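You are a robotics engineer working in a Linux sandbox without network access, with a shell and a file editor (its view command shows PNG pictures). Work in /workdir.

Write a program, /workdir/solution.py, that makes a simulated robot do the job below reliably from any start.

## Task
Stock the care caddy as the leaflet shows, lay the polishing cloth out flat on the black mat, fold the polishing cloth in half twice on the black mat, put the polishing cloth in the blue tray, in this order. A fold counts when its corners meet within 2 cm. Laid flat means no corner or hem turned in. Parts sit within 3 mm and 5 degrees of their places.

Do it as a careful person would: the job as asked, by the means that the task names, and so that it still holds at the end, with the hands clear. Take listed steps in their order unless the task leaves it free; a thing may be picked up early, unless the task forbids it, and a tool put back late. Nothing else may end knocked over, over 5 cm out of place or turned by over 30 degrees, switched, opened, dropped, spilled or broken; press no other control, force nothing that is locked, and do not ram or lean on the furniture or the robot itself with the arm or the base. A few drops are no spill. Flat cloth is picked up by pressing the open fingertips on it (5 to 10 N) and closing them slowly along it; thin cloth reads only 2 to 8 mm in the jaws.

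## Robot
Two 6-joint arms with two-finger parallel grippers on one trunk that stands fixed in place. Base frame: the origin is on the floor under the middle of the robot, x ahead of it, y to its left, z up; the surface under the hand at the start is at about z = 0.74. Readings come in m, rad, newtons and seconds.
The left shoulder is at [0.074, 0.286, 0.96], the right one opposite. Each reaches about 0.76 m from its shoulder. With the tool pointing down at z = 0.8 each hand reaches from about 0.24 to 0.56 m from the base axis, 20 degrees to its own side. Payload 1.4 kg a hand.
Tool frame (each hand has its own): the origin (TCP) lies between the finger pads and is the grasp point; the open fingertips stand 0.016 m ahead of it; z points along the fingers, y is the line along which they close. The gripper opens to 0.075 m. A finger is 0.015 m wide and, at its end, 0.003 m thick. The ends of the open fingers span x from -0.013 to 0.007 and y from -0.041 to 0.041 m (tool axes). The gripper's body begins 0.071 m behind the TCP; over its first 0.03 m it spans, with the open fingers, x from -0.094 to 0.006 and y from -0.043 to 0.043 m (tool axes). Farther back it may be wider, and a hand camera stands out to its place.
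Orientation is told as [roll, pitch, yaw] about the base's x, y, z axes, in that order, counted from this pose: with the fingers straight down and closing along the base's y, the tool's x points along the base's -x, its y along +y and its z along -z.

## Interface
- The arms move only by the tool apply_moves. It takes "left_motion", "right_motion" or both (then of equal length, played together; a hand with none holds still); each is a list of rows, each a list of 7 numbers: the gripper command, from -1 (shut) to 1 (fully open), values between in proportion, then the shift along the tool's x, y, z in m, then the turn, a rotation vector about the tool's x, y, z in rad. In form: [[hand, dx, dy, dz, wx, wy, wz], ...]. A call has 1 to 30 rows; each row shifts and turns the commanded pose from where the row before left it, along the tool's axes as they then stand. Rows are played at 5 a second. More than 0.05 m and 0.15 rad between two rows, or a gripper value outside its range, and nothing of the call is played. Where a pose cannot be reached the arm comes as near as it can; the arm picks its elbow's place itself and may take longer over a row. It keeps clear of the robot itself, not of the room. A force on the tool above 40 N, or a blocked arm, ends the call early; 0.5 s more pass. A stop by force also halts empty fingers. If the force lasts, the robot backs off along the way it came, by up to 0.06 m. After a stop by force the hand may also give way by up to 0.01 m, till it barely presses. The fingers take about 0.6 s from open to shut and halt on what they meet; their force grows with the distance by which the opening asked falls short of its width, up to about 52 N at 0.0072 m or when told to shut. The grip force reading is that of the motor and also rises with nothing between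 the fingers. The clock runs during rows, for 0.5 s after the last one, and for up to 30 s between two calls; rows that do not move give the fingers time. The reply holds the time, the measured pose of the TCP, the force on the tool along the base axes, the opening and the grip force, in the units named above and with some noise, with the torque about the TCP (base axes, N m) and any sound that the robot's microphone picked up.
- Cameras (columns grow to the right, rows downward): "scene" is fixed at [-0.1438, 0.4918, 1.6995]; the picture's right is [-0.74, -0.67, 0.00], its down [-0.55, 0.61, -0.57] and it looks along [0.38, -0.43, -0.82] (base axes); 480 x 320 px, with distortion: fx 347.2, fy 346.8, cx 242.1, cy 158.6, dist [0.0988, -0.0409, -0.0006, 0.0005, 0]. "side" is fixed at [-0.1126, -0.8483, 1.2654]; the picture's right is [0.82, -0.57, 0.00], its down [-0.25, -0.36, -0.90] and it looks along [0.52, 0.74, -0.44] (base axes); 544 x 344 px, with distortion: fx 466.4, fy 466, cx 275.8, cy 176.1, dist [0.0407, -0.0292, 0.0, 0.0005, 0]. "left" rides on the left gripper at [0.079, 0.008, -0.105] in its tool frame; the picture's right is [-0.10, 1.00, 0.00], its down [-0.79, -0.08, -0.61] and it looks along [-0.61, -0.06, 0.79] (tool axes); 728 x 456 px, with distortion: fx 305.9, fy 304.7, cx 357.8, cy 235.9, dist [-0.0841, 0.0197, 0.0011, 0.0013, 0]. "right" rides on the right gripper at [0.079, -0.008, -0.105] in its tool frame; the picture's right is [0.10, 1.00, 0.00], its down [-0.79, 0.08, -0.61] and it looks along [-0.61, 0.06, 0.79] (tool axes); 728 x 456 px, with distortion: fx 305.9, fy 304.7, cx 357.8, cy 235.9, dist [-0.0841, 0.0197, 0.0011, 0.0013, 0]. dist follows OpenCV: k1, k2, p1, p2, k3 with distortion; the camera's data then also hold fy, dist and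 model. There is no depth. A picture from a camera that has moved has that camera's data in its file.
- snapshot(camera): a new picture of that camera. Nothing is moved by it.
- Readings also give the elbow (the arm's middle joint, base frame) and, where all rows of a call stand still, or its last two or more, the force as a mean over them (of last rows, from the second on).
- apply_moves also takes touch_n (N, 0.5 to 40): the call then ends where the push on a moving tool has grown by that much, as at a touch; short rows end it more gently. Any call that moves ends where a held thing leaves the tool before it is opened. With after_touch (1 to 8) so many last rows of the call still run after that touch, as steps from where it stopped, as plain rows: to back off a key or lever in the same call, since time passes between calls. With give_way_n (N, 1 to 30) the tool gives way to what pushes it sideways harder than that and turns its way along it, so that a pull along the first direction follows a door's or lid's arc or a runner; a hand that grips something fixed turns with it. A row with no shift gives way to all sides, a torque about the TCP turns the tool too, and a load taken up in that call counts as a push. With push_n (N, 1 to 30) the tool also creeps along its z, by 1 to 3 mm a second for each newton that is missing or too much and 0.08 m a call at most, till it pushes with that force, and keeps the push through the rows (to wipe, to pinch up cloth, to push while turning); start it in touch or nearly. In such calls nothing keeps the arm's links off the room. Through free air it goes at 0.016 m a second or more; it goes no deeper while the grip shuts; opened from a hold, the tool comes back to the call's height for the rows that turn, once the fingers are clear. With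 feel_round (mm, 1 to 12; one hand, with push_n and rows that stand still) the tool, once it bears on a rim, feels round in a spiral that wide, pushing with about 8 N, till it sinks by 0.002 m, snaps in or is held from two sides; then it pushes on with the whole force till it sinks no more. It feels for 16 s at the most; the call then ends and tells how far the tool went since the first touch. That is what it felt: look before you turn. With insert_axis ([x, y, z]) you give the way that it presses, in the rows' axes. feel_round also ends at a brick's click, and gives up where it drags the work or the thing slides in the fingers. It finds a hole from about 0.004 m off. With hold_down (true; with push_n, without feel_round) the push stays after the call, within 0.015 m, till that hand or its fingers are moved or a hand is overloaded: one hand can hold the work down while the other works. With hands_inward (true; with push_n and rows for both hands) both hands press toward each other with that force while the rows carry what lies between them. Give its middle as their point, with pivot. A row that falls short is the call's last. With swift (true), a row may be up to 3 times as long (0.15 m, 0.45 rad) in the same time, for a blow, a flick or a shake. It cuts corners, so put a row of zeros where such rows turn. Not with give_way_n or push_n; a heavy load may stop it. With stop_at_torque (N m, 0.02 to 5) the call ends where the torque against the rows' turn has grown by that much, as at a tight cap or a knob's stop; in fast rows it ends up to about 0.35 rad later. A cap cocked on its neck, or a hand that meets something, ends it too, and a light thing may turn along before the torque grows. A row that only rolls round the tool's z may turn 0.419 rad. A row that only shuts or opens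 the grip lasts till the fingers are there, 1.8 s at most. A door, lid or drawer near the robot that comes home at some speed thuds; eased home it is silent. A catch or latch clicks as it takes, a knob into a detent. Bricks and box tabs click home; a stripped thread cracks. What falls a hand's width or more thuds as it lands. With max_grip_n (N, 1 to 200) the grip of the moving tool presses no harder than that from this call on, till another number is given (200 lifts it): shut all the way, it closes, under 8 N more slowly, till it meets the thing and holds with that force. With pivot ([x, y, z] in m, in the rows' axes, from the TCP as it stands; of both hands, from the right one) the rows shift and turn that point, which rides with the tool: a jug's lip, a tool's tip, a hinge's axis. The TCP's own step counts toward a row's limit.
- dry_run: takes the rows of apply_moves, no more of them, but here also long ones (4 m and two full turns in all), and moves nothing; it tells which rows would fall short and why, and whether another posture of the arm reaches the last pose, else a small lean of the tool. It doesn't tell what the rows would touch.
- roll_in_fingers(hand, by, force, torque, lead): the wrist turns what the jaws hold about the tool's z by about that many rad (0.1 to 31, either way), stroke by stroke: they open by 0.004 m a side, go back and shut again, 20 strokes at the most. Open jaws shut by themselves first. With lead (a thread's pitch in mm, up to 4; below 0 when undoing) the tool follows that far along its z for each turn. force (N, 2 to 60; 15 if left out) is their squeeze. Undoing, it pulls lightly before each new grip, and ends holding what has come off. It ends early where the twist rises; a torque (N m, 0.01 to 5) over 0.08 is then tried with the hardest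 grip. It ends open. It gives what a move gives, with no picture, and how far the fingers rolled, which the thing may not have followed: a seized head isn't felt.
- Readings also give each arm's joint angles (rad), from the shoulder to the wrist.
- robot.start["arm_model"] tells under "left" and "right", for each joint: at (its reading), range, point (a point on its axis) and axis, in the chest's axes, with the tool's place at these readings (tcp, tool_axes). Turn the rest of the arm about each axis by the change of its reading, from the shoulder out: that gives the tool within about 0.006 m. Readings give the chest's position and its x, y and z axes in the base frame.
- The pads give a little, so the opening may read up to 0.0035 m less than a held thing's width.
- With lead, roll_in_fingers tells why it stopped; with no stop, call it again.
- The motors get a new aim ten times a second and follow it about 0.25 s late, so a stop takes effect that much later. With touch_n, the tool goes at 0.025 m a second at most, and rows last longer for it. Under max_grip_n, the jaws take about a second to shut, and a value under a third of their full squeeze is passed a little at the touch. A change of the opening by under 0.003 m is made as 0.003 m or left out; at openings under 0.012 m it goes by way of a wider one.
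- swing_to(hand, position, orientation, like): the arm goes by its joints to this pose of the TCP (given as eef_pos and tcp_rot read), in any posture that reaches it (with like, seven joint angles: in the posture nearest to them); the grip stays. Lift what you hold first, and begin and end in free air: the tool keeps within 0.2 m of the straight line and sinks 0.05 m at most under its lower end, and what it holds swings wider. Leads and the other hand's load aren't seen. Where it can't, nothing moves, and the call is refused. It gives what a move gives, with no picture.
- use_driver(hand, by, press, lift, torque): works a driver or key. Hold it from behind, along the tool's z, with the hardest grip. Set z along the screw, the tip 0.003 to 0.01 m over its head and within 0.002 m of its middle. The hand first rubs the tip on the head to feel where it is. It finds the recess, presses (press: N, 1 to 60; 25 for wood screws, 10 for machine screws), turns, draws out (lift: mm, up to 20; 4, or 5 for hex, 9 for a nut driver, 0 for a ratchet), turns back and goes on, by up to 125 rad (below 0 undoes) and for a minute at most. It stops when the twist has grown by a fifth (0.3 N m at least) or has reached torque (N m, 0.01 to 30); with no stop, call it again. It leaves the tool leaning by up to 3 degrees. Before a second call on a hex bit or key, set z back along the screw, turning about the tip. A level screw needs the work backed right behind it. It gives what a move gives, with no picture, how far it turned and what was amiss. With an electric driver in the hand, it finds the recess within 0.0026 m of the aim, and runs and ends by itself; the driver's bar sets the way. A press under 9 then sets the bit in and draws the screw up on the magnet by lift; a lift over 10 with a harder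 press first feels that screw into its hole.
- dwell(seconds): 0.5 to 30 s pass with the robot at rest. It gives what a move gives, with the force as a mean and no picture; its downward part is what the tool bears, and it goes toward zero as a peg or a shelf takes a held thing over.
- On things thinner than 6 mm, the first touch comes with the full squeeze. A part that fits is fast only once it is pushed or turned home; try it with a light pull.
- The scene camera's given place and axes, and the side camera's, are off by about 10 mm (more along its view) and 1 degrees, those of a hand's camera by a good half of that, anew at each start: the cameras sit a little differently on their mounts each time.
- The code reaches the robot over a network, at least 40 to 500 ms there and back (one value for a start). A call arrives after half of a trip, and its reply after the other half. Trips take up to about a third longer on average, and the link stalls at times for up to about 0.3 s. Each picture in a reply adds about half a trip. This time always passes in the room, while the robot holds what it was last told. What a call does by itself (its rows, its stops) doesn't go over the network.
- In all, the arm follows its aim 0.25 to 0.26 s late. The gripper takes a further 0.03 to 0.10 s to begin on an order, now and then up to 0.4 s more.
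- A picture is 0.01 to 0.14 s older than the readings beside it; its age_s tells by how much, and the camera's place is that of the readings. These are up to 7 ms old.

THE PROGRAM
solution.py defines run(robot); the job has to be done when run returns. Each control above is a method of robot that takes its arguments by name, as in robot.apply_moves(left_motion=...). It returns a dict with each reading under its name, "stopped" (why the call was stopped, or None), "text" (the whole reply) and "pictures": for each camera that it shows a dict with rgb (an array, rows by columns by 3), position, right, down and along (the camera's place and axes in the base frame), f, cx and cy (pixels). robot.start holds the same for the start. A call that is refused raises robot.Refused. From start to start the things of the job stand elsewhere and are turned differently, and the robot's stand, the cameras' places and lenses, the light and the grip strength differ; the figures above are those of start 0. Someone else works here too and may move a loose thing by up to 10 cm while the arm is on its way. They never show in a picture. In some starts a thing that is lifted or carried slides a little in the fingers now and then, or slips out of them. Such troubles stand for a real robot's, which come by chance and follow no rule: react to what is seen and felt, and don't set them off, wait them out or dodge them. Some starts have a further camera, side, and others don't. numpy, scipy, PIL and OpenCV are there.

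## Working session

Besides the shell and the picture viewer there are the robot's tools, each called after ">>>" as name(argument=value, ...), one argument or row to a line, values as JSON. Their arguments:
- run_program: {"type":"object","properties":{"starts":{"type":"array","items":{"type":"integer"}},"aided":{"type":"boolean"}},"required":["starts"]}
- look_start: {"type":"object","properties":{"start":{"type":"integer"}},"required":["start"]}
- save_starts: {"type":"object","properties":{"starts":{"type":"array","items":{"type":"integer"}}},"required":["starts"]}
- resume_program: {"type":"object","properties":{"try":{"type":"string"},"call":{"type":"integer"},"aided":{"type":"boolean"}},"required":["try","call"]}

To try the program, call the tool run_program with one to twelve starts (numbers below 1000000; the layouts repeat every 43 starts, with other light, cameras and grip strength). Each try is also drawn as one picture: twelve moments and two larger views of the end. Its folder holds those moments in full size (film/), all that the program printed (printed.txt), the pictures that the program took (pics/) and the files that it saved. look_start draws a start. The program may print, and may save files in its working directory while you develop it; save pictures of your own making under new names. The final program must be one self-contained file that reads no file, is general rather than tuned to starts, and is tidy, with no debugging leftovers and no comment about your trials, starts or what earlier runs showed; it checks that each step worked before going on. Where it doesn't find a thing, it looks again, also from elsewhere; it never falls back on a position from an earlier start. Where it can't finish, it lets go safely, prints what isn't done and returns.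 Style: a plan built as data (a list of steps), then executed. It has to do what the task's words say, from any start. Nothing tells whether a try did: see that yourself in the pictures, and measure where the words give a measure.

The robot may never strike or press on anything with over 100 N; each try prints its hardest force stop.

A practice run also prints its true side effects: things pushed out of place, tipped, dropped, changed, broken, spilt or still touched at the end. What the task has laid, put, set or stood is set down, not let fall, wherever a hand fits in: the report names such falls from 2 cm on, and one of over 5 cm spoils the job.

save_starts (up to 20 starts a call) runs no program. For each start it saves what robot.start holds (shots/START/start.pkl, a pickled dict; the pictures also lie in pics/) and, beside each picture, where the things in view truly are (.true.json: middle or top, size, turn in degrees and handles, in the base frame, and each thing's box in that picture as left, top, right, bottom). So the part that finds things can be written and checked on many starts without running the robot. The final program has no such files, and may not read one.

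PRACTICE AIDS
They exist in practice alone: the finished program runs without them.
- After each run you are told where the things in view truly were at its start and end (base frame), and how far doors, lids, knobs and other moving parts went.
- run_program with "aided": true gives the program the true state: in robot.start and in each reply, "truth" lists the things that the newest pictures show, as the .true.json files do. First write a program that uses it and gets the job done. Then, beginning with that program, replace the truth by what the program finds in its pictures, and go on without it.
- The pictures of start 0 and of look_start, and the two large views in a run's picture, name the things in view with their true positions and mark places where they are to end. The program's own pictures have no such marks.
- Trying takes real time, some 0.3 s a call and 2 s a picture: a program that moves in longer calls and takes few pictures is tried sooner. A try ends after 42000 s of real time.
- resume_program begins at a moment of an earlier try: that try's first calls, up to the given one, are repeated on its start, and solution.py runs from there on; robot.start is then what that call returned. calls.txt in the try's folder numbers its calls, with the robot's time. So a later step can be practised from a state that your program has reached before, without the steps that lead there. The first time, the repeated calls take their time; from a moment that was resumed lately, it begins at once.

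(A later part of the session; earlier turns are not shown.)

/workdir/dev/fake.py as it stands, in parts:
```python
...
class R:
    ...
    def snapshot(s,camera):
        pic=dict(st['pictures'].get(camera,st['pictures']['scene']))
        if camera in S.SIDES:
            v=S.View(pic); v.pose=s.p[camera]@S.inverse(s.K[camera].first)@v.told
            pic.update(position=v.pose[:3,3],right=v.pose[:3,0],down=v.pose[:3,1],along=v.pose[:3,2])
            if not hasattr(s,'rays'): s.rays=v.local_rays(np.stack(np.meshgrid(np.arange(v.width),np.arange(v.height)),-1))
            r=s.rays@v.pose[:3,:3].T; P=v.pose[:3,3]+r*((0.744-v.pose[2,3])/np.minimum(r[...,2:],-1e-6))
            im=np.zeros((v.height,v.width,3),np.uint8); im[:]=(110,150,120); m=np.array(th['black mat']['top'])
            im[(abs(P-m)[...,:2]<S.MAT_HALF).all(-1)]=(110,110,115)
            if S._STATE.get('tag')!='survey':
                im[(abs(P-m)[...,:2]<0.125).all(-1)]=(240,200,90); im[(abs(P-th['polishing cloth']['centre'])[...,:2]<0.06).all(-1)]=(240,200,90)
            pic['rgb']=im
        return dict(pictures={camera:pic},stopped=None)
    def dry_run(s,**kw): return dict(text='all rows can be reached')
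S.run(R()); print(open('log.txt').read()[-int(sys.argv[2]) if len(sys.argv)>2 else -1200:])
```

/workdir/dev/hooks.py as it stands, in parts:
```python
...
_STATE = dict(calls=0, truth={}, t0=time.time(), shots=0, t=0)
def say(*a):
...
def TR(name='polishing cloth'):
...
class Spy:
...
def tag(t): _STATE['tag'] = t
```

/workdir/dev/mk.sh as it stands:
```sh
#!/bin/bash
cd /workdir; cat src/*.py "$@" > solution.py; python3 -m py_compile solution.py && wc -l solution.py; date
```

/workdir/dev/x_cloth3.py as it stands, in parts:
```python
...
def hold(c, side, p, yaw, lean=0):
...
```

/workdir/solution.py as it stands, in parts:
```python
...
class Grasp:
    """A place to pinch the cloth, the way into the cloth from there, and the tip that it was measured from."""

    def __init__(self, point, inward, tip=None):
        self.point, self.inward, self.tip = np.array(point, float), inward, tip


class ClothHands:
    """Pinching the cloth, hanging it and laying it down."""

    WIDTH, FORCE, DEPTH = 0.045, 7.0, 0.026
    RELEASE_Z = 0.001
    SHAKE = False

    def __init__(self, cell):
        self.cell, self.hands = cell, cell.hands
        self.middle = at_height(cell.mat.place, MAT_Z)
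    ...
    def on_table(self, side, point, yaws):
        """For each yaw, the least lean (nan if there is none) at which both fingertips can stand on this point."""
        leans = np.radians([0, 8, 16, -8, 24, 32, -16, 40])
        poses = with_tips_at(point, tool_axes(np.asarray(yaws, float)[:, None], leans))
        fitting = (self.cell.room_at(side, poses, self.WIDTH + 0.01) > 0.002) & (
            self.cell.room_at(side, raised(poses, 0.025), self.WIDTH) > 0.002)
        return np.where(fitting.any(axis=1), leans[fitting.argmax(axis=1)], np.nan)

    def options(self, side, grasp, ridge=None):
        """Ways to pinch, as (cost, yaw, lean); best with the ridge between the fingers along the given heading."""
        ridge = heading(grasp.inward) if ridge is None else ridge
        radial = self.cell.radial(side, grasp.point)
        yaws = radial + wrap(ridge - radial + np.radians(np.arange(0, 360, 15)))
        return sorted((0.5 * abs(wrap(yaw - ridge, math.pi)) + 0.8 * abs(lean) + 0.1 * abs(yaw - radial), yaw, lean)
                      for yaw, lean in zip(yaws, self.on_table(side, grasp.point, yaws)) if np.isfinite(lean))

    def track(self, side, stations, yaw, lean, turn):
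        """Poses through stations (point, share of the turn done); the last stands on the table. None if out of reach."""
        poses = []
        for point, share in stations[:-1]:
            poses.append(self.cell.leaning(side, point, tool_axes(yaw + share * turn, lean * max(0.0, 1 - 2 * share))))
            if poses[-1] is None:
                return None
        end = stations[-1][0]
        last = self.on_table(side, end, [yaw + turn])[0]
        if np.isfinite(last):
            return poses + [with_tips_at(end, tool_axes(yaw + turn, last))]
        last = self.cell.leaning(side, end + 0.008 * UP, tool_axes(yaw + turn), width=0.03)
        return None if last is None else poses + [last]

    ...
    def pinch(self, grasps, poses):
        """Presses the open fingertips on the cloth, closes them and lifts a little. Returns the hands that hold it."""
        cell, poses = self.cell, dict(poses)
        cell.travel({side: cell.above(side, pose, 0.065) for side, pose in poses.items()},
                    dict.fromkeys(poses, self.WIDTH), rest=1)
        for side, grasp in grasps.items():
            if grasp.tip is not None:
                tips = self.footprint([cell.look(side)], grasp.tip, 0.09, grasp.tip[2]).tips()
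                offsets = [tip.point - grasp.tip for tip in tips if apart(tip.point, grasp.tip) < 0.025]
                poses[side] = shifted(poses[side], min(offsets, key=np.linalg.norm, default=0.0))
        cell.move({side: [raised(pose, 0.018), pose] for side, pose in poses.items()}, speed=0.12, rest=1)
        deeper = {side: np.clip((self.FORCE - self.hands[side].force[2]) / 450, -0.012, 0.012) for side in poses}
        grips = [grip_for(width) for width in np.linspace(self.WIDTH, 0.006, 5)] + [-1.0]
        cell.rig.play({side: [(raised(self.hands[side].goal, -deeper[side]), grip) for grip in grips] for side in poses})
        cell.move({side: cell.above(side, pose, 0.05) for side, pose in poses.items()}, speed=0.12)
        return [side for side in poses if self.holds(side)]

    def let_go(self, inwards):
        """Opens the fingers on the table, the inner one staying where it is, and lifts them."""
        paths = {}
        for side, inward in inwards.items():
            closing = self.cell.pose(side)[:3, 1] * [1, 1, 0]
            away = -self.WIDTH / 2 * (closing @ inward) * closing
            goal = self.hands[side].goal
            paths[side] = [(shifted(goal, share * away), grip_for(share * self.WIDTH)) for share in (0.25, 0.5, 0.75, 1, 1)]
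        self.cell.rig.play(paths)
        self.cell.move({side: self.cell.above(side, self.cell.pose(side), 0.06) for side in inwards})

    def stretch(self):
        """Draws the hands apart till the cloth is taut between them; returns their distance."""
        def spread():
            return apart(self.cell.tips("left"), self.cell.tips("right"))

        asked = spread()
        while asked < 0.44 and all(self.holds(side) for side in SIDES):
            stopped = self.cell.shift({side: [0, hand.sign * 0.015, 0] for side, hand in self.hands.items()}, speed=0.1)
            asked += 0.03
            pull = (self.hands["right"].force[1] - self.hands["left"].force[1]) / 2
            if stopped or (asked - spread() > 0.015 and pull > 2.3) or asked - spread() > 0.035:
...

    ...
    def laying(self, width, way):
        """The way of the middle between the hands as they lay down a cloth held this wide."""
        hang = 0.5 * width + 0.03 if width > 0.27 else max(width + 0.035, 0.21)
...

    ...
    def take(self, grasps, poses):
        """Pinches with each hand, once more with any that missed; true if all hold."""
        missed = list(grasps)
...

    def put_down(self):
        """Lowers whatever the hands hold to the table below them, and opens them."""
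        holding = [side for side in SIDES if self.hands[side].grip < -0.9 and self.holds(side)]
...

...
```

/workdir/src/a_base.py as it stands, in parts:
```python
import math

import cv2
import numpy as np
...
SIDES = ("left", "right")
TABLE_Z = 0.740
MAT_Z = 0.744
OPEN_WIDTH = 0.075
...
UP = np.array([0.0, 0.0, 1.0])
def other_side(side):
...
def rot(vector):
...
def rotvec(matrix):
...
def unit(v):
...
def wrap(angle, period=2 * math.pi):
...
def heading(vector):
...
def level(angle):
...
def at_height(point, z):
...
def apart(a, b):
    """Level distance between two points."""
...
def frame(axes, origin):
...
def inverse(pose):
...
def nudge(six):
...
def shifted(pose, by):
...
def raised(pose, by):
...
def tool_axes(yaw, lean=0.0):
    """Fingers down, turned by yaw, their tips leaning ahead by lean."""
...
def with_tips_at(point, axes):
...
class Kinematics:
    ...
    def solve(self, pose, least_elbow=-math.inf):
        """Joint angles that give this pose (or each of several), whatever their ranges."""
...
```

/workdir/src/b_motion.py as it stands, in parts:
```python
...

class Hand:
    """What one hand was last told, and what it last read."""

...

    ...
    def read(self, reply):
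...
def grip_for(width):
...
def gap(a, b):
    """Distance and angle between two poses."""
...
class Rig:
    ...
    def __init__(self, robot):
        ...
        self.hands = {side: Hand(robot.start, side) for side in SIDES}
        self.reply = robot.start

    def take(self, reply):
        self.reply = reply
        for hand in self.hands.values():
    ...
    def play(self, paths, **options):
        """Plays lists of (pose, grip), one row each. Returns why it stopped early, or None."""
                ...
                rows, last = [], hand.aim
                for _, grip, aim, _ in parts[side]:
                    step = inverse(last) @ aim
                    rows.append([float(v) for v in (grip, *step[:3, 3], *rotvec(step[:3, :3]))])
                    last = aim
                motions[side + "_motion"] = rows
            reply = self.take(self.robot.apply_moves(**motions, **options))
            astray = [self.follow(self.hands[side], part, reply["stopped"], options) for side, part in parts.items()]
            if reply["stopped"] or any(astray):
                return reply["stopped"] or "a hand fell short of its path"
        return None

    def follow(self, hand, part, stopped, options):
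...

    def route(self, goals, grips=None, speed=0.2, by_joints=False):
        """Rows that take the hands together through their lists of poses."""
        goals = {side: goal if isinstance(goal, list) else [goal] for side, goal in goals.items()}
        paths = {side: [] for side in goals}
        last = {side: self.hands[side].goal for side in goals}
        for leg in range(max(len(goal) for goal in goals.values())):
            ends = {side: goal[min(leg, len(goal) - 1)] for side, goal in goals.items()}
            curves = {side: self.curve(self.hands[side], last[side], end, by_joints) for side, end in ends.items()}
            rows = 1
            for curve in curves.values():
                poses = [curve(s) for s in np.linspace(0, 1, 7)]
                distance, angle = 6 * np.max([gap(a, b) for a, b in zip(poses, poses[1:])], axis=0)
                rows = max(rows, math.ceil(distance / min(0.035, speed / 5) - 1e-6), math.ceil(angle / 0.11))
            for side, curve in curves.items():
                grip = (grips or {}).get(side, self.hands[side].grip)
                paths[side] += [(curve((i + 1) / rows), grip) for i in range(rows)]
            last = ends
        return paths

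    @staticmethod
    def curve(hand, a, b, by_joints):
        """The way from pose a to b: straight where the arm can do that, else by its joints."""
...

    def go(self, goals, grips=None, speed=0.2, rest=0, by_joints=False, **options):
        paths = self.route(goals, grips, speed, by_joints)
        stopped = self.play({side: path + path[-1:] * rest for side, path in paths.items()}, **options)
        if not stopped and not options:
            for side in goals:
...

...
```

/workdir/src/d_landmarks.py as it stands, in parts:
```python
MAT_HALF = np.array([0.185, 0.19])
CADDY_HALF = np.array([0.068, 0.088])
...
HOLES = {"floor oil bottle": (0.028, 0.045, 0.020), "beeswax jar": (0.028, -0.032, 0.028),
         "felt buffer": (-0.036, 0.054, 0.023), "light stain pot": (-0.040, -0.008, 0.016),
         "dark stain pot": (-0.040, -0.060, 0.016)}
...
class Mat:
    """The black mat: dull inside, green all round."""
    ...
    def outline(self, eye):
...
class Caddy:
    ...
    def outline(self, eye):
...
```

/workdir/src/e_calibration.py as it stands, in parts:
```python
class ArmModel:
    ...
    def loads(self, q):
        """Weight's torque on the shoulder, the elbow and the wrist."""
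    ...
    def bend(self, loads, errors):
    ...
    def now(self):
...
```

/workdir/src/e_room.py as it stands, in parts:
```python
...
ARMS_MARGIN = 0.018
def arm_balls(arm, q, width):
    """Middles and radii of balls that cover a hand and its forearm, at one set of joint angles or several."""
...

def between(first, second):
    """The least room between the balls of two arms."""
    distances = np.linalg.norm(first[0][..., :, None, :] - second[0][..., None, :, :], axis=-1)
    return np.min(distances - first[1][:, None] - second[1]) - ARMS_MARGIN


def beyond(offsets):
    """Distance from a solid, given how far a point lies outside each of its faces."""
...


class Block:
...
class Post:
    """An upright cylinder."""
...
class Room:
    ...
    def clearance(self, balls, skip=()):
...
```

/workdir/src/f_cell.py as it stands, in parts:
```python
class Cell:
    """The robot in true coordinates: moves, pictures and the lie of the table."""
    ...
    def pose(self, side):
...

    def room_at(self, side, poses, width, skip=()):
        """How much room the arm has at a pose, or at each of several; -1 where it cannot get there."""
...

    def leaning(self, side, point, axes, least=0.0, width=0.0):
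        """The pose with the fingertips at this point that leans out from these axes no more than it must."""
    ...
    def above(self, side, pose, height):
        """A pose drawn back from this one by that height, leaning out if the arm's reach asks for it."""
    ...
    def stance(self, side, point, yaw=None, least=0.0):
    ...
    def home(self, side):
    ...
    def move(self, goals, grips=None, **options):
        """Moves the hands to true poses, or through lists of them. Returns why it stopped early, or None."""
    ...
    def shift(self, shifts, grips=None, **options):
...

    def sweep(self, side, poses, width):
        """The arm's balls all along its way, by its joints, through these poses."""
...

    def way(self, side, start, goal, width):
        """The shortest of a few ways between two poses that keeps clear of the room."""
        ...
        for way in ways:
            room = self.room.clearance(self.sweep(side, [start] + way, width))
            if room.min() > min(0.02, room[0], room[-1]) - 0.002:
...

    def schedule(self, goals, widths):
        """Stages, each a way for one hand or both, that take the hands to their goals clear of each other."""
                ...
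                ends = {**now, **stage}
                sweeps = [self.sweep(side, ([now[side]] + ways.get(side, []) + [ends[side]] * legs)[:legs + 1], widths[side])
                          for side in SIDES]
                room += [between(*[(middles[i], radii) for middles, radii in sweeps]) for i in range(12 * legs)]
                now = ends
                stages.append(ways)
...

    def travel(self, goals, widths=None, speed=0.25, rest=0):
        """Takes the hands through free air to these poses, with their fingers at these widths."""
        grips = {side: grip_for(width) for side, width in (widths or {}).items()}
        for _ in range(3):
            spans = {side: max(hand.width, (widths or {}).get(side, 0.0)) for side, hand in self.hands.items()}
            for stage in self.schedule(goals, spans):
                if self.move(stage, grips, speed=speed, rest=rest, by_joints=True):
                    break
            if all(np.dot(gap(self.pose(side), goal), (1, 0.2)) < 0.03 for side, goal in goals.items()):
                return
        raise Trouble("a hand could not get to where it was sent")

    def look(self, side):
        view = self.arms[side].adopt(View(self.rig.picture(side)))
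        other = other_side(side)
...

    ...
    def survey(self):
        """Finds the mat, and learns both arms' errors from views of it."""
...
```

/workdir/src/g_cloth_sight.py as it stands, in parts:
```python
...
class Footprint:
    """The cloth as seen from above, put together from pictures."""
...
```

```bash
cd /workdir && python3 - <<'E'
p='src/a_base.py'; s=open(p).read()
s=s.replace("import math\n","import math\nimport re\n",1)
open(p,'w').write(s)

p='src/b_motion.py'; s=open(p).read()
s=s.replace('''        self.reply = robot.start

    def take''','''        self.reply = robot.start
        self.rows_played = 0

    def take''')
s=s.replace('''            if reply["stopped"] or any(astray):
                return''','''            if reply["stopped"] or any(astray):
                row = re.search(r"row (\\d+)", reply["stopped"] or "")
                self.rows_played = first + (int(row[1]) - 1 if row else 0)
                return''')
old=s[s.index('    def route(self'):s.index('    @staticmethod\n    def curve')]
new='''    def route(self, goals, grips=None, speed=0.2, by_joints=False):
        """Rows that take the hands together through their lists of poses, and the leg that each row is on."""
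        paths, legs = {side: [] for side in goals}, []
        last = {side: self.hands[side].goal for side in goals}
        for leg in range(max(len(goal) for goal in goals.values())):
            ends = {side: goal[min(leg, len(goal) - 1)] for side, goal in goals.items()}
            curves = {side: self.curve(self.hands[side], last[side], end, by_joints) for side, end in ends.items()}
            rows = 1
            for curve in curves.values():
                poses = [curve(s) for s in np.linspace(0, 1, 7)]
                distance, angle = 6 * np.max([gap(a, b) for a, b in zip(poses, poses[1:])], axis=0)
                rows = max(rows, math.ceil(distance / min(0.035, speed / 5) - 1e-6), math.ceil(angle / 0.11))
            for side, curve in curves.items():
                grip = (grips or {}).get(side, self.hands[side].grip)
                paths[side] += [(curve((i + 1) / rows), grip) for i in range(rows)]
            legs += [leg] * rows
            last = ends
        return paths, legs

'''
s=s.replace(old,new)
old=s[s.index('    def go(self'):s.index('        if not stopped and not options:')]
new='''    def go(self, goals, grips=None, speed=0.2, rest=0, by_joints=False, persist=False, **options):
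        """Moves through the poses; with persist, on to the end even if something slips from a hand."""
        goals = {side: goal if isinstance(goal, list) else [goal] for side, goal in goals.items()}
        paths, legs = self.route(goals, grips, speed, by_joints)
        stopped = self.play({side: path + path[-1:] * rest for side, path in paths.items()}, **options)
        if persist and stopped and "left the tool" in stopped:
            leg = legs[min(self.rows_played, len(legs) - 1)]
            return self.go({side: goal[min(leg, len(goal) - 1):] for side, goal in goals.items()},
                           grips, speed, rest, by_joints, persist, **options)
'''
s=s.replace(old,new)
open(p,'w').write(s)

p='src/e_room.py'; s=open(p).read()
old=s[s.index('def between('):s.index('def beyond')]
new='''def between(first, second):
    """The least room between the balls of two arms, for each of their postures."""
    distances = np.linalg.norm(first[0][..., :, None, :] - second[0][..., None, :, :], axis=-1)
    return np.min(distances - first[1][:, None] - second[1], axis=(-2, -1)) - ARMS_MARGIN


'''
s=s.replace(old,new)
open(p,'w').write(s)

p='src/f_cell.py'; s=open(p).read()
s=s.replace('''    def room_at(self''','''    def bulk(self, side, q, width):
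        """The arm's balls both where it truly is and where the robot takes it to be, at one posture or several."""
        model = self.arms[side]
        q = np.atleast_2d(q)
        return arm_balls(model.arm, np.stack([q, q - model.bend(model.loads(q.mean(axis=0)), model.errors)]), width)

    def bulk_at(self, side, poses, width):
        return self.bulk(side, self.hands[side].arm.solve(np.array(poses)), width)

    def room_at(self''')
old=s[s.index('    def sweep(self'):s.index('    def way(self')]
new='''    def sweep(self, side, poses):
        """The arm's postures all along its way, by its joints, through these poses."""
        q = self.hands[side].arm.solve(np.array(poses))
        return np.vstack([np.linspace(a, b, 12) for a, b in zip(q, q[1:])])

'''
s=s.replace(old,new)
s=s.replace("room = self.room.clearance(self.sweep(side, [start] + way, width))","room = self.room.clearance(arm_balls(self.hands[side].arm, self.sweep(side, [start] + way), width))")
old=s[s.index('                sweeps = [self.sweep'):s.index('                now = ends')]
new='''                sweeps = [self.sweep(side, ([now[side]] + ways.get(side, []) + [ends[side]] * legs)[:legs + 1]) for side in SIDES]
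                room += list(between(*[self.bulk(side, q, widths[side]) for side, q in zip(SIDES, sweeps)]).min(axis=0))
'''
s=s.replace(old,new)
old=s[s.index('        for _ in range(3):\n            spans'):s.index('    def look(self')]
new='''        for _ in range(3):
            spans = {side: max(hand.width, (widths or {}).get(side, 0.0)) for side, hand in self.hands.items()}
            for stage in self.schedule(goals, spans):
                if self.move(stage, grips, speed=speed, rest=rest, by_joints=True, persist=True):
                    self.shift({side: [0, hand.sign * 0.03, 0.02] for side, hand in self.hands.items()})
                    break
            if all(np.dot(gap(self.pose(side), goal), (1, 0.2)) < 0.03 for side, goal in goals.items()):
                return
        raise Hindered("a hand could not get to where it was sent")

'''
s=s.replace(old,new)
open(p,'w').write(s)
p='src/b_motion.py'; s=open(p).read()
s=s.replace('''class Hand:''','''class Hindered(Trouble):
    """A move that the arms could not make."""


class Hand:''')
open(p,'w').write(s)
E
cat > src/h_cloth_hands.py <<'E'


class Grasp:
    """A place to pinch the cloth, the way into the cloth from there, and the tip that it was measured from."""

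    def __init__(self, point, inward, tip=None):
        self.point, self.inward, self.tip = np.array(point, float), inward, tip


class Track:
    """One hand's way with the cloth: its poses from the pinch on, and its yaw at the end."""

    def __init__(self, side, grasp, cost, poses, yaw, turn):
        self.side, self.grasp, self.cost, self.poses, self.yaw = side, grasp, cost, poses, yaw
        self.inward = rot(turn * UP) @ grasp.inward


class ClothHands:
    """Pinching the cloth, hanging it and laying it down."""

    WIDTH, FORCE, DEPTH = 0.045, 7.0, 0.026
    HANG = 0.265

    def __init__(self, cell):
        self.cell, self.hands = cell, cell.hands
        self.middle = at_height(cell.mat.place, MAT_Z)

    def surface(self, point):
        return MAT_Z if np.all(np.abs(point[:2] - self.middle[:2]) < MAT_HALF + 0.01) else TABLE_Z

    def grasp(self, tip, depth=DEPTH):
        point = tip.point + depth * tip.inward
        return Grasp(at_height(point, self.surface(point)), tip.inward, tip.point)

    def holds(self, side):
        return self.hands[side].grip < -0.9 and 0.0005 < self.hands[side].width < 0.03

    def on_table(self, side, point, yaws):
        """For each yaw, the least lean (nan if there is none) at which both fingertips can stand on this point."""
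        leans = np.radians([0, 8, 16, -8, 24, 32, -16, 40])
        poses = with_tips_at(point, tool_axes(np.asarray(yaws, float)[:, None], leans))
        fitting = (self.cell.room_at(side, poses, self.WIDTH + 0.01) > 0.002) & (
            self.cell.room_at(side, raised(poses, 0.025), self.WIDTH) > 0.002)
        return np.where(fitting.any(axis=1), leans[fitting.argmax(axis=1)], np.nan)

    def options(self, side, grasp, ridge=None):
        """Ways to pinch, as (cost, yaw, lean); best with the ridge between the fingers along the given heading."""
        ridge = heading(grasp.inward) if ridge is None else ridge
        radial = self.cell.radial(side, grasp.point)
        yaws = radial + wrap(ridge - radial + np.radians(np.arange(0, 360, 15)))
        return sorted((0.5 * abs(wrap(yaw - ridge, math.pi)) + 0.8 * abs(lean) + 0.1 * abs(yaw - radial), yaw, lean)
                      for yaw, lean in zip(yaws, self.on_table(side, grasp.point, yaws)) if np.isfinite(lean))

    def along(self, side, stations, yaw, lean, turn):
        """Poses through stations (point, share of the turn done); the last stands on the table. None if out of reach."""
        poses = []
        for point, share in stations[:-1]:
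            poses.append(self.cell.leaning(side, point, tool_axes(yaw + share * turn, lean * max(0.0, 1 - 2 * share))))
            if poses[-1] is None:
                return None
        end = stations[-1][0]
        last = self.on_table(side, end, [yaw + turn])[0]
        if np.isfinite(last):
            return poses + [with_tips_at(end, tool_axes(yaw + turn, last))]
        last = self.cell.leaning(side, end + 0.008 * UP, tool_axes(yaw + turn), width=0.03)
        return None if last is None else poses + [last]

    def track(self, side, grasp, option, stations, turn):
        cost, yaw, lean = option
        poses = self.along(side, stations, yaw, lean, turn)
        if poses:
            cost += 0.8 * math.acos(min(1.0, -poses[-1][2, 2])) + 3 * abs(poses[-1][2, 1])
            return Track(side, grasp, cost, [with_tips_at(grasp.point, tool_axes(yaw, lean))] + poses, yaw + turn, turn)

    def best_pair(self, tracks):
        """Of each hand's tracks the cheapest two that keep clear of each other, or None."""
        bulks = {}
        for pair in sorted(((a, b) for a in tracks["left"] for b in tracks["right"] if a and b), key=lambda p: p[0].cost + p[1].cost):
            for track in pair:
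                if track not in bulks:
                    bulks[track] = self.cell.bulk_at(track.side, track.poses, self.WIDTH)
            if between(*(bulks[track] for track in pair)).min() > 0.012:
                return pair
        return None

    def footprint(self, views, centre, half, z=MAT_Z + 0.003):
        return Footprint(views, centre, half, z, [thing for name, thing in self.cell.room.things.items() if name in HOLES or name == "caddy"])

    def overview(self):
        goals = {side: self.cell.stance(side, [self.middle[0] - 0.08, self.middle[1] + hand.sign * 0.13, 0.99], -hand.sign * 0.45)
                 for side, hand in self.hands.items()}
        self.cell.travel(goals, dict.fromkeys(SIDES, OPEN_WIDTH), rest=1)
        return self.footprint([self.cell.look(side) for side in SIDES], self.middle, 0.3)

    def aim(self, grasps, poses):
        """Brings the open fingers over their places, looks again from close by, and returns the poses put right."""
        cell, poses = self.cell, dict(poses)
        cell.travel({side: cell.above(side, pose, 0.065) for side, pose in poses.items()}, dict.fromkeys(poses, self.WIDTH), rest=1)
        for side, grasp in grasps.items():
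            if grasp.tip is not None:
                tips = self.footprint([cell.look(side)], grasp.tip, 0.09, grasp.tip[2]).tips()
                offsets = [tip.point - grasp.tip for tip in tips if apart(tip.point, grasp.tip) < 0.025]
                poses[side] = shifted(poses[side], min(offsets, key=np.linalg.norm, default=0.0))
        return poses

    def pinch(self, poses):
        """Presses the open fingertips on the cloth, closes them and lifts a little. Returns the hands that hold it."""
        cell = self.cell
        cell.move({side: [raised(pose, 0.018), pose] for side, pose in poses.items()}, speed=0.12, rest=1)
        deeper = {side: np.clip((self.FORCE - self.hands[side].force[2]) / 450, -0.012, 0.012) for side in poses}
        grips = [grip_for(width) for width in np.linspace(self.WIDTH, 0.006, 5)] + [-1.0]
        cell.rig.play({side: [(raised(self.hands[side].goal, -deeper[side]), grip) for grip in grips] for side in poses})
        cell.move({side: cell.above(side, pose, 0.04) for side, pose in poses.items()}, dict.fromkeys(poses, -1.0), speed=0.12, persist=True)
        return [side for side in poses if self.holds(side)]

    def take(self, tracks):
        """Pinches with each hand, once more with any that missed; true if all hold."""
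        missed = {track.side: track for track in tracks}
        for extra in (0.0, 0.008):
            poses = self.aim({side: track.grasp for side, track in missed.items()},
                             {side: shifted(track.poses[0], extra * track.grasp.inward) for side, track in missed.items()})
            held = self.pinch(poses)
            missed = {side: track for side, track in missed.items() if side not in held}
            if not missed:
                return True
        self.put_down()
        return False

    def let_go(self, inwards):
        """Opens the fingers on the table, the inner one staying where it is, and lifts them."""
        paths = {}
        for side, inward in inwards.items():
            closing = self.cell.pose(side)[:3, 1] * [1, 1, 0]
            away = -self.WIDTH / 2 * (closing @ inward) * closing
            goal = self.hands[side].goal
            paths[side] = [(shifted(goal, share * away), grip_for(share * self.WIDTH)) for share in (0.25, 0.5, 0.75, 1, 1)]
        self.cell.rig.play(paths)
        self.cell.move({side: self.cell.above(side, self.cell.pose(side), 0.06) for side in inwards},
                       dict.fromkeys(inwards, grip_for(self.WIDTH)), persist=True)

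    def put_down(self):
        """Lowers whatever the hands hold to the table below them, and opens them."""
        holding = [side for side in SIDES if self.holds(side)]
        if holding:
            self.cell.move({side: raised(self.cell.pose(side), MAT_Z + 0.008 - self.cell.tips(side)[2]) for side in holding}, persist=True)
            self.let_go(dict.fromkeys(holding, np.zeros(3)))

    def stretch(self):
        """Draws the hands apart till the cloth is taut between them; returns their distance."""
        def spread():
            return apart(self.cell.tips("left"), self.cell.tips("right"))

        asked = spread()
        while asked < 0.44 and all(self.holds(side) for side in SIDES):
            stopped = self.cell.shift({side: [0, hand.sign * 0.012, 0] for side, hand in self.hands.items()}, speed=0.1)
            asked += 0.024
            pull = (self.hands["right"].force[1] - self.hands["left"].force[1]) / 2
            if stopped or (asked - spread() > 0.015 and pull > 2.3) or asked - spread() > 0.035:
                return spread() - 0.006 - 0.002 * max(pull - 2, 0)
        return spread()

    @staticmethod
    def descent(start, end, hang):
        """Points from which a hanging cloth lands with its tail at start, and is drawn out and dragged on to end."""
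        along, length = unit((end - start) * [1, 1, 0]), apart(start, end)
        profile = [(0.0, 1.08), (0.04, 0.92), (0.2, 0.76), (0.55, 0.5), (0.88, 0.25), (1.04, 0.13)]
        points = [at_height(start + min(run * hang, length - 0.03) * along, MAT_Z + rise * hang) for run, rise in profile]
        return points + [at_height(end - 0.008 * along, MAT_Z + 0.018), end]

    def laying(self, width, way):
        """The way of the middle between the hands as they lay down a cloth held this wide."""
        x, slack = self.middle[0], max(MAT_HALF[1] - width / 2 - 0.05, 0.0)
        y = np.clip(0.02, self.middle[1] - slack, self.middle[1] + slack)
        start, end = (x + 0.195, max(x - 0.145, 0.225)) if way < 0 else (max(x - 0.26, 0.2), min(x + 0.15, max(x + 0.105, 0.56)))
        return self.descent(np.array([start, y, 0.0]), np.array([end, y, MAT_Z + 0.001]), self.HANG)

    def plan_spread(self, first, second, bulk, width):
        """The cheapest way (cost, tracks, way) to take the cloth by two places, turn it square and lay it, or None."""
        plans = []
        for pair in ((first, second), (second, first)):
            edge = pair[0].point - pair[1].point
            swing = wrap(math.pi / 2 - heading(edge))
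            if abs(swing) > 2.1:
                continue
            options = [self.options(side, grasp)[:9] for side, grasp in zip(SIDES, pair)]
            lean_of_bulk = np.cross(unit(edge), bulk - pair[1].point)[2]
            for way in (1, -1):
                laying = self.laying(width, way)
                low, top = (pair[0].point + pair[1].point) / 2, at_height(laying[0] - [max(laying[0][0] - 0.55, 0), 0, 0], 1.07)
                tracks = {}
                for side, grasp, choices in zip(SIDES, pair, options):
                    sign = self.hands[side].sign
                    stations = [(at_height(low + share * (top - low), low[2] + share ** 0.6 * (top[2] - low[2]))
                                 + sign * (0.5 - 0.04 * share) * rot(share * swing * UP) @ edge, share)
                                for share in (0.15, 0.4, 0.7, 1.0)]
                    stations += [(point + [0, sign * width / 2, 0], 1.0) for point in laying]
                    askew = wrap(heading(grasp.inward) - heading(-sign * edge))
                    turn = swing + np.clip(askew, -1.0, 1.0) - askew
                    tracks[side] = [self.track(side, grasp, option, stations, turn) for option in choices]
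                best = self.best_pair(tracks)
                if best:
                    plans.append((best[0].cost + best[1].cost + 0.3 * abs(swing) + np.clip(-way * lean_of_bulk * 60, 0, 3), best, way))
        return min(plans, key=lambda plan: plan[0], default=None)

    def hang(self, tracks):
        """Takes the cloth up taut between both hands; returns the taut width, or None if it was not picked up."""
        if not self.take(tracks):
            return None
        self.cell.move({track.side: track.poses[1:5] for track in tracks}, persist=True)
        return self.stretch()

    def lay(self, tracks, width, way):
        laying = self.laying(width, way)
        poses = {track.side: self.along(track.side, [(point + [0, self.hands[track.side].sign * width / 2, 0], 1.0) for point in laying],
                                        track.yaw, 0, 0) for track in tracks}
        if None in poses.values():
            poses = {track.side: track.poses[5:] for track in tracks}
        self.cell.move({side: way[0] for side, way in poses.items()}, speed=0.14, persist=True)
        self.cell.move({side: way[1:] for side, way in poses.items()}, speed=0.16, persist=True)
        self.let_go({track.side: track.inward for track in tracks})

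    def plan_drape(self, grasp, hang=0.37):
        """The cheapest track on which to hang the cloth from one place and draw it out across the mat, or None."""
        tracks = []
        for side in SIDES:
            other = other_side(side)
            parked = self.cell.bulk_at(other, self.cell.home(other), 0.0)
            options = self.options(side, grasp)[:5]
            for direction in np.radians([-90, -110, -130, -70, 90, 110, 130, 70]):
                along, turn = level(direction), wrap(direction + math.pi - heading(grasp.inward))
                end = self.middle + 0.004 * UP + 0.45 * hang * along + [np.clip(0.40 - self.middle[0], -0.05, 0.05), 0, 0]
                descent = self.descent(end - 1.25 * hang * along, end, hang)
                tail = np.array([at_height(point, MAT_Z + 0.01) for point in descent[:3]])
                snags = sum(thing.distance(tail).min() < 0.02 for thing in self.cell.room.things.values())
                stations = [(at_height(grasp.point + share * (descent[0] - grasp.point), grasp.point[2] + share ** 0.5 * hang), share)
                            for share in (0.1, 0.35, 0.65)] + [(point, 1.0) for point in descent]
                for option in options:
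                    for part in (1.0, 0.5):
                        track = self.track(side, grasp, option, stations, part * turn)
                        if track and between(self.cell.bulk_at(side, track.poses, 0.0), parked).min() > 0.012:
                            track.cost += (1.1 - part) * abs(turn) + snags + abs(along[0]) / 2
                            tracks.append(track)
                            break
        return min(tracks, key=lambda track: track.cost, default=None)

    def drape(self, track):
        other = other_side(track.side)
        self.cell.travel({other: self.cell.home(other)}, {other: 0.0})
        if not self.take([track]):
            return False
        self.cell.move({track.side: track.poses[1:]}, persist=True)
        held = self.holds(track.side)
        self.let_go({track.side: track.inward})
        return held
E
cat > dev/x_common.py <<'E'

def corners(): return np.array(TR()['own_corners'])
def report(c, t):
    k = corners(); say(t, 'L', c.tips('left'), c.hands['left'].width, 'R', c.tips('right'), c.hands['right'].width, 'K', str(k.tolist()).replace(' ', ''), TR()['lies_open'])
def true_room(c):
    m = c.mat.place
    c.room.things['leaflet'] = Block(frame(rot([0, 0.32, 0]), [m[0]+0.29, m[1]-0.17, 0.855]), (0.05, 0.31, 0.16))
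    c.room.things['caddy'] = Block(frame(np.eye(3), [m[0]+0.07, m[1]-0.325, 0.753]), (*CADDY_HALF, 0.013))
    t = TR('blue tray')
    if t: c.room.things['tray'] = Block(frame(rot([0, 0, math.radians(t['yaw'])]), t['centre']), (0.103, 0.103, 0.01))
    for n in HOLES:
        t = TR(n)
        if t: c.room.things[n] = Post(at_height(t['centre'], t['foot_top_z'][1]), t['size'][0]/2)
def spy(cls, name, text=None):
    f = getattr(cls, name)
    def g(self, *a, **k):
        r = f(self, *a, **k); report(self.cell, name + ' -> ' + str(r)[:40]); return r
    setattr(cls, name, g)
for _n in ('pinch', 'stretch', 'let_go'): spy(ClothHands, _n)
_ov = ClothHands.overview
def _overview(self):
    tag('over'); f = _ov(self); tag('pre'); report(self.cell, 'OVER area %.4f' % f.area); checkpoint(self.cell); return f
ClothHands.overview = _overview
def checkpoint(c, **more):
    os.makedirs('ck', exist_ok=True)
    st = {k: v for k, v in c.rig.robot.start.items() if k != 'pictures'}
    if not os.path.exists('ck/start.pkl'): pickle.dump(dict(st, pictures={s: c.rig.robot.start['pictures'][s] for s in SIDES}), open('ck/start.pkl', 'wb'))
    pickle.dump(dict(hands={s: {k: v for k, v in h.__dict__.items() if k != 'arm'} for s, h in c.hands.items()}, errors={s: a.errors for s, a in c.arms.items()},
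                     mat=c.mat.place, truth=dict(_STATE['truth']), calls=_STATE['calls'], **more), open(f"ck/{_STATE['calls']}.pkl", 'wb'))
def resume(robot):
    """dev/resume.txt: RUN CALL [words]"""
    words = open('/workdir/dev/resume.txt').read().split(); d = pickle.load(open(f'/workdir/runs/{words[0]}/ck/{words[1]}.pkl', 'rb'))
    robot.start = pickle.load(open(f'/workdir/runs/{words[0]}/ck/start.pkl', 'rb')); c = Cell(robot)
    for s in SIDES: c.hands[s].__dict__.update(d['hands'][s]); c.arms[s].errors = d['errors'][s]
    c.mat = Mat(d['mat']); _STATE['truth'] = d['truth']; _STATE['calls'] = d['calls']
    return c, d, words[2:]
E
cat > dev/x_cloth5.py <<'E'

def label(f):
    k = corners(); tips = f.tips()
    for t in tips:
        d = np.linalg.norm((k - t.point)[:, :2], axis=1); t.id = int(np.argmin(d)) if d.min() < 0.02 else None; t.second = np.sort(d)[1]; t.alone = t.second > 0.035
        say('   tip', t.point[:2], 'ang %.0f blunt %.0f' % (np.degrees(t.angle), np.degrees(t.blunt)), np.array(t.arms), t.id, d.min().round(3), t.alone)
    return tips
def square(f):
    box = cv2.minAreaRect((f.outline[:, :2]*1000).astype(np.float32)); w, h = np.array(box[1])/1000
    pts = np.c_[cv2.boxPoints(box)/1000, np.full(4, f.z)]
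    near = np.array([f.outline[np.argmin(np.linalg.norm(f.outline-p, axis=1))] for p in pts])
    miss = np.linalg.norm(near-pts, axis=1)
    say('   box %.3f %.3f fill %.3f' % (w, h, f.area/w/h), miss)
    return w, h, f.area/w/h, miss, near
def along_outline(f, tip, way, d):
    i = np.argmin(np.linalg.norm(f.outline-tip.point, axis=1)); n = len(f.outline)
    p = f.outline[(i+way*d) % n]; t = unit(f.outline[(i+way*(d-10)+8) % n] - f.outline[(i+way*(d-10)-8) % n])
    return p, np.cross(UP, t)
def quality(t): return (1 - min(1, abs(t.angle-1.57)/0.7))*0.5 + min(min(t.arms), 0.08)/0.16
def flatten(c, h):
    m = c.mat.place; mid = np.array([m[0]+0.17, m[1]+0.35, 0.744]); vs = []; tag('heap')
    for dx, dy in ((-0.17, 0.06), (-0.13, -0.07)):
        c.travel({'left': c.stance('left', [mid[0]+dx, mid[1]+dy, 0.95], heading([0.25, -dy])), 'right': c.home('right')}, {'left': OPEN_WIDTH, 'right': 0.0}, rest=1); vs.append(c.look('left'))
    f = h.footprint(vs, mid, 0.24, TABLE_Z + 0.003); tag('pre')
    tracks = [(tr.cost*0.3 + t.blunt*0.5 + t.angle*0.5 - 3*abs(t.point[1]-f.middle[1])*3, t.id, tr) for t in label(f) for tr in [h.plan_drape(h.grasp(t))] if tr]
    _, i, tr = min(tracks, key=lambda t: t[0]); say('drape', i, tr.cost, tr.side); h.drape(tr)
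    last = 'drape'; held = []
    for it in range(9):
        f = h.overview(); tips = label(f); w, hh, fill, miss, near = square(f)
        if min(w, hh) > 0.255 and fill > 0.91 and miss.max() < 0.018 and abs(w-hh) < 0.018: say('FLAT', it); return f
        if it == 8: return None
        k = corners(); acts = []
        for t in tips: t.q = quality(t) - 0.5*any(apart(t.point, p) < 0.05 for p in held)
        for i, a in enumerate(tips):
            if a.id is not None: acts.append((1 + a.q*0.5 + 0.5*a.alone - (last == 'drape')*0.3, 'drape', a, None))
            else: acts.append((a.q*0.5, 'drape', a, None))
            for b in tips[:i]:
                d = apart(a.point, b.point); n = (a.id is not None) + (b.id is not None)
                if d < 0.15: continue
                if n == 2 and (a.id-b.id) % 2 == 1:
                    if a.alone and b.alone: acts.append((4 + a.q + b.q + (d > 0.22), 'adj', a, b))
                    elif max(a.angle, b.angle) > 1.2 and d > 0.22: acts.append((2.5 + 0.2*(a.q + b.q), 'apex', a, b))
                if d > 0.3:
                    for x, y in ((a, b), (b, a)):
                        if y.id is not None and y.angle > 1.2 and max(y.arms) > 0.07: acts.append((2.8 + 0.3*y.q, 'skew', x, y))
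                elif d > 0.22 and n == 1 and last == 'drape': acts.append((1.2 + 0.5*(a.q + b.q), 'any', a, b))
        for score, kind, a, b in sorted(acts, key=lambda p: -p[0])[:7]:
            if kind == 'drape':
                plan = h.plan_drape(h.grasp(a))
            else:
                ga, gb = h.grasp(a), h.grasp(b); width = 0.24 if kind in ('adj', 'apex') else 0.3
                if kind == 'apex': ga, gb = [h.grasp(t, 0.026 if t.alone else 0.062) for t in (a, b)]
                if kind == 'skew':
                    p, inw = along_outline(f, b, 1 if b.arms[1] > b.arms[0] else -1, int(1000*min(max(b.arms)-0.012, 0.11))); gb = Grasp(at_height(p + 0.016*inw, MAT_Z), unit(inw + b.inward), b.point)
                plan = h.plan_spread(ga, gb, f.middle, width)
            say('  act', kind, a.id, b and b.id, round(score, 2), plan and (round(plan.cost, 2) if kind == 'drape' else (round(plan[0], 2), plan[2], [round(math.degrees(t.yaw)) for t in plan[1]])))
            if plan and (kind == 'drape' or plan[0] < 3): break
        if not plan: return None
        last = kind
        try:
            if kind == 'drape': h.drape(plan)
            else:
                width = h.hang(plan[1])
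                if width: h.lay(plan[1], width, plan[2])
        except Hindered: say('HINDERED'); h.put_down()
        held = [c.tips(s) for s in SIDES] if kind != 'drape' else []
def run(robot):
    robot = Spy(robot); c = Cell(robot); tag('survey')
    c.survey(); say('mat', c.mat.place, TR('black mat')['top']); true_room(c)
    h = ClothHands(c)
    try: flatten(c, h)
    except Exception: say(traceback.format_exc())
E
dev/mk.sh dev/hooks.py dev/x_common.py dev/x_cloth5.py; sed -i 's/(abs(P-m)\[...,:2\]<0.125)/(abs(P-m)[...,:2]<[0.11,0.14])/' dev/fake.py; for s in 0 1 2 9 10 31; do ./py dev/fake.py $s 100000 | grep -E "unreach|act|drape|Error|File|HIND" | head -5; done
```

```text
1511 solution.py
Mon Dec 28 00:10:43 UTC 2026
[16 t16.2 r4] drape None 0.5919739585341977 left
[29 t39.0 r6]   act drape None None 0.49 0.08
[42 t63.6 r7]   act drape None None 0.48 0.26
[55 t90.8 r9]   act drape None None 0.48 0.43
[68 t117.8 r10]   act drape None None 0.48 0.08
[16 t16.0 r4] drape 2 0.7485078231956854 left
  File "/workdir/solution.py", line 1510, in run
  File "/workdir/solution.py", line 1465, in flatten
    _, i, tr = min(tracks, key=lambda t: t[0]); say('drape', i, tr.cost, tr.side); h.drape(tr)
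  File "/workdir/solution.py", line 1363, in drape
[16 t17.0 r3] drape 2 0.3672925252176711 left
[29 t39.2 r5]   act drape None None 0.5 0.43
[42 t65.0 r6]   act drape None None 0.49 0.33
[55 t91.6 r7]   act drape None None 0.47 0.32
[68 t118.2 r8]   act drape None None 0.47 0.42
[16 t17.0 r4] drape 2 0.7796046496089839 right
[30 t44.8 r5]   act drape None None 0.48 0.27
[43 t69.4 r7]   act drape None None 0.48 0.27
[56 t94.0 r9]   act drape None None 0.48 0.27
[69 t118.6 r10]   act drape None None 0.48 0.54
[16 t16.8 r5] drape None 1.2817207130989199 left
[29 t40.6 r7]   act drape None None 0.48 0.39
[42 t65.2 r8]   act drape None None 0.49 0.23
[55 t92.0 r10]   act drape None None 0.47 0.44
[68 t117.2 r11]   act drape None None 0.5 0.39
[16 t16.0 r4] drape None 0.7253700509273543 left
[29 t40.2 r6]   act drape None None 0.5 1.1
[42 t66.6 r7]   act drape None None 0.5 0.39
[55 t93.8 r9]   act drape None None 0.5 1.1
[68 t120.4 r10]   act drape None None 0.5 0.39
```

```bash
cd /workdir && python3 - <<'E'
p='dev/fake.py'; s=open(p).read()
s=s.replace("            pic['rgb']=im\n","            pic['rgb']=im\n            if S._STATE.get('tag')=='over': S._STATE['truth']['polishing cloth']['own_corners']=(m+np.array([[1,1,0],[1,-1,0],[-1,-1,0],[-1,1,0]])*[0.11,0.14,0]).round(3).tolist()\n")
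open(p,'w').write(s)
E
./py dev/fake.py 1 900; for s in 0 2 9 10 31; do ./py dev/fake.py $s 100000 | grep -E "unreach|act|Error|File|HIND" | head -4; done
```

```text
~~~~~~~~^^^^^^^^^^^^^^^^^^^^^^^^^^^^
  File "/workdir/solution.py", line 305, in go
    stopped = self.play({side: path + path[-1:] * rest for side, path in paths.items()}, **options)
  File "/workdir/solution.py", line 245, in play
    reply = self.take(self.robot.apply_moves(**motions, **options))
                      ~~~~~~~~~~~~~~~~~~~~~~^^^^^^^^^^^^^^^^^^^^^^
  File "/workdir/solution.py", line 1384, in call
    r = f(**kw); _STATE['calls'] += 1; _STATE['t'] = r.get('t', _STATE['t'])
  File "/workdir/dev/fake.py", line 17, in apply_moves
    assert np.linalg.norm(row[1:4])<=0.05 and np.linalg.norm(row[4:])<=0.15 and abs(row[0])<=1,row
           ^^^^^^^^^^^^^^^^^^^^^^^^^^^^^^^^^^^^^^^^^^^^^^^^^^^^^^^^^^^^^^^^^^^^^^^^^^^^^^^^^^^
AssertionError: [-1.0, 0.023836297315348642, 0.033080106266472176, 0.02896264450037228, -0.12531609524143233, 0.07107979722174006, -0.0073679962836478855]


[29 t39.0 r5]   act adj 3 2 6.94 (np.float64(0.44), -1, [-45, 75])
[52 t67.4 r6]   act adj 3 2 6.88 (np.float64(0.44), -1, [-44, 75])
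[75 t96.0 r7]   act adj 3 2 6.91 (np.float64(0.44), -1, [-45, 74])
[98 t124.6 r8]   act adj 3 2 6.91 (np.float64(0.44), -1, [-45, 74])
[29 t39.2 r4]   act adj 2 3 6.98 (np.float64(0.46), -1, [-46, 75])
[53 t68.6 r5]   act adj 3 2 5.89 (np.float64(0.46), -1, [-45, 73])
[77 t98.0 r6]   act adj 3 2 6.93 (np.float64(0.46), -1, [-45, 76])
[101 t127.8 r7]   act adj 3 2 5.89 (np.float64(0.46), -1, [-45, 73])
[30 t44.8 r5]   act adj 3 2 6.9 (np.float64(0.06), -1, [-45, 46])
[54 t73.2 r6]   act adj 0 1 6.7 (np.float64(1.14), 1, [-134, -45])
[78 t107.0 r7]   act adj 3 2 6.93 (np.float64(0.06), -1, [-46, 46])
[102 t135.4 r8]   act adj 0 1 6.7 (np.float64(1.13), 1, [-134, -43])
[29 t40.6 r5]   act adj 3 2 6.9 (np.float64(0.06), -1, [-46, 44])
[53 t69.2 r5]   act adj 0 1 6.84 (np.float64(1.31), 1, [0, -39])
[76 t99.4 r6]   act adj 2 3 6.9 (np.float64(0.06), -1, [-45, 47])
[100 t128.0 r7]   act adj 0 1 6.84 (np.float64(1.31), 1, [0, -39])
[29 t40.2 r4]   act adj 0 1 6.9 (np.float64(1.98), 1, [-119, -13])
[52 t71.6 r5]   act adj 2 3 6.9 (np.float64(0.17), -1, [-32, 43])
[76 t100.0 r6]   act adj 0 1 6.86 (np.float64(1.65), 1, [-127, -10])
[99 t132.2 r7]   act adj 2 3 6.91 (np.float64(0.07), -1, [-45, 43])
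```

```bash
cd /workdir && python3 - <<'E'
p='src/b_motion.py'; s=open(p).read()
s=s.replace('''                for _, grip, aim, _ in parts[side]:
                    step = inverse(last) @ aim
                    rows.append([float(v) for v in (grip, *step[:3, 3], *rotvec(step[:3, :3]))])
                    last = aim
''','''                for _, grip, aim, _ in parts[side]:
                    step = inverse(last) @ aim
                    six = np.r_[step[:3, 3], rotvec(step[:3, :3])]
                    six /= max(1.0, np.linalg.norm(six[:3]) / 0.049, np.linalg.norm(six[3:]) / 0.148)
                    rows.append([float(v) for v in (grip, *six)])
                    last = last @ nudge(six)
                parts[side][-1] = (*parts[side][-1][:2], last, parts[side][-1][3])
''')
open(p,'w').write(s)
E
dev/mk.sh dev/hooks.py dev/x_common.py dev/x_cloth5.py; for s in 1 3 4 5; do ./py dev/fake.py $s 100000 | grep -E "unreach|act|Error|File|HIND" | head -3; done
```

```text
1514 solution.py
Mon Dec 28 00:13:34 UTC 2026
[29 t37.4 r4]   act adj 2 3 6.89 (np.float64(0.05), -1, [-44, 45])
[53 t66.2 r6]   act adj 0 1 6.87 (np.float64(0.4), 1, [-135, 134])
[76 t98.4 r7]   act adj 3 2 6.89 (np.float64(0.05), -1, [-44, 46])
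[29 t37.2 r4]   act adj 0 1 6.91 (np.float64(0.41), 1, [-135, 137])
[52 t69.4 r5]   act adj 3 2 6.87 (np.float64(0.06), -1, [-46, 47])
[76 t98.0 r6]   act adj 2 3 6.87 (np.float64(0.05), -1, [-45, 44])
[29 t37.4 r5]   act adj 3 2 6.93 (np.float64(0.44), -1, [-44, 75])
[53 t67.2 r6]   act adj 3 2 5.9 (np.float64(0.44), -1, [-45, 74])
[77 t97.0 r7]   act adj 3 2 5.9 (np.float64(0.44), -1, [-45, 74])
[29 t39.0 r4]   act adj 3 2 6.92 (np.float64(0.45), -1, [-76, 45])
[53 t68.6 r5]   act adj 3 2 5.93 (np.float64(0.47), -1, [-46, 77])
[79 t104.6 r6]   act adj 3 2 6.39 (np.float64(0.45), -1, [-78, 43])
```

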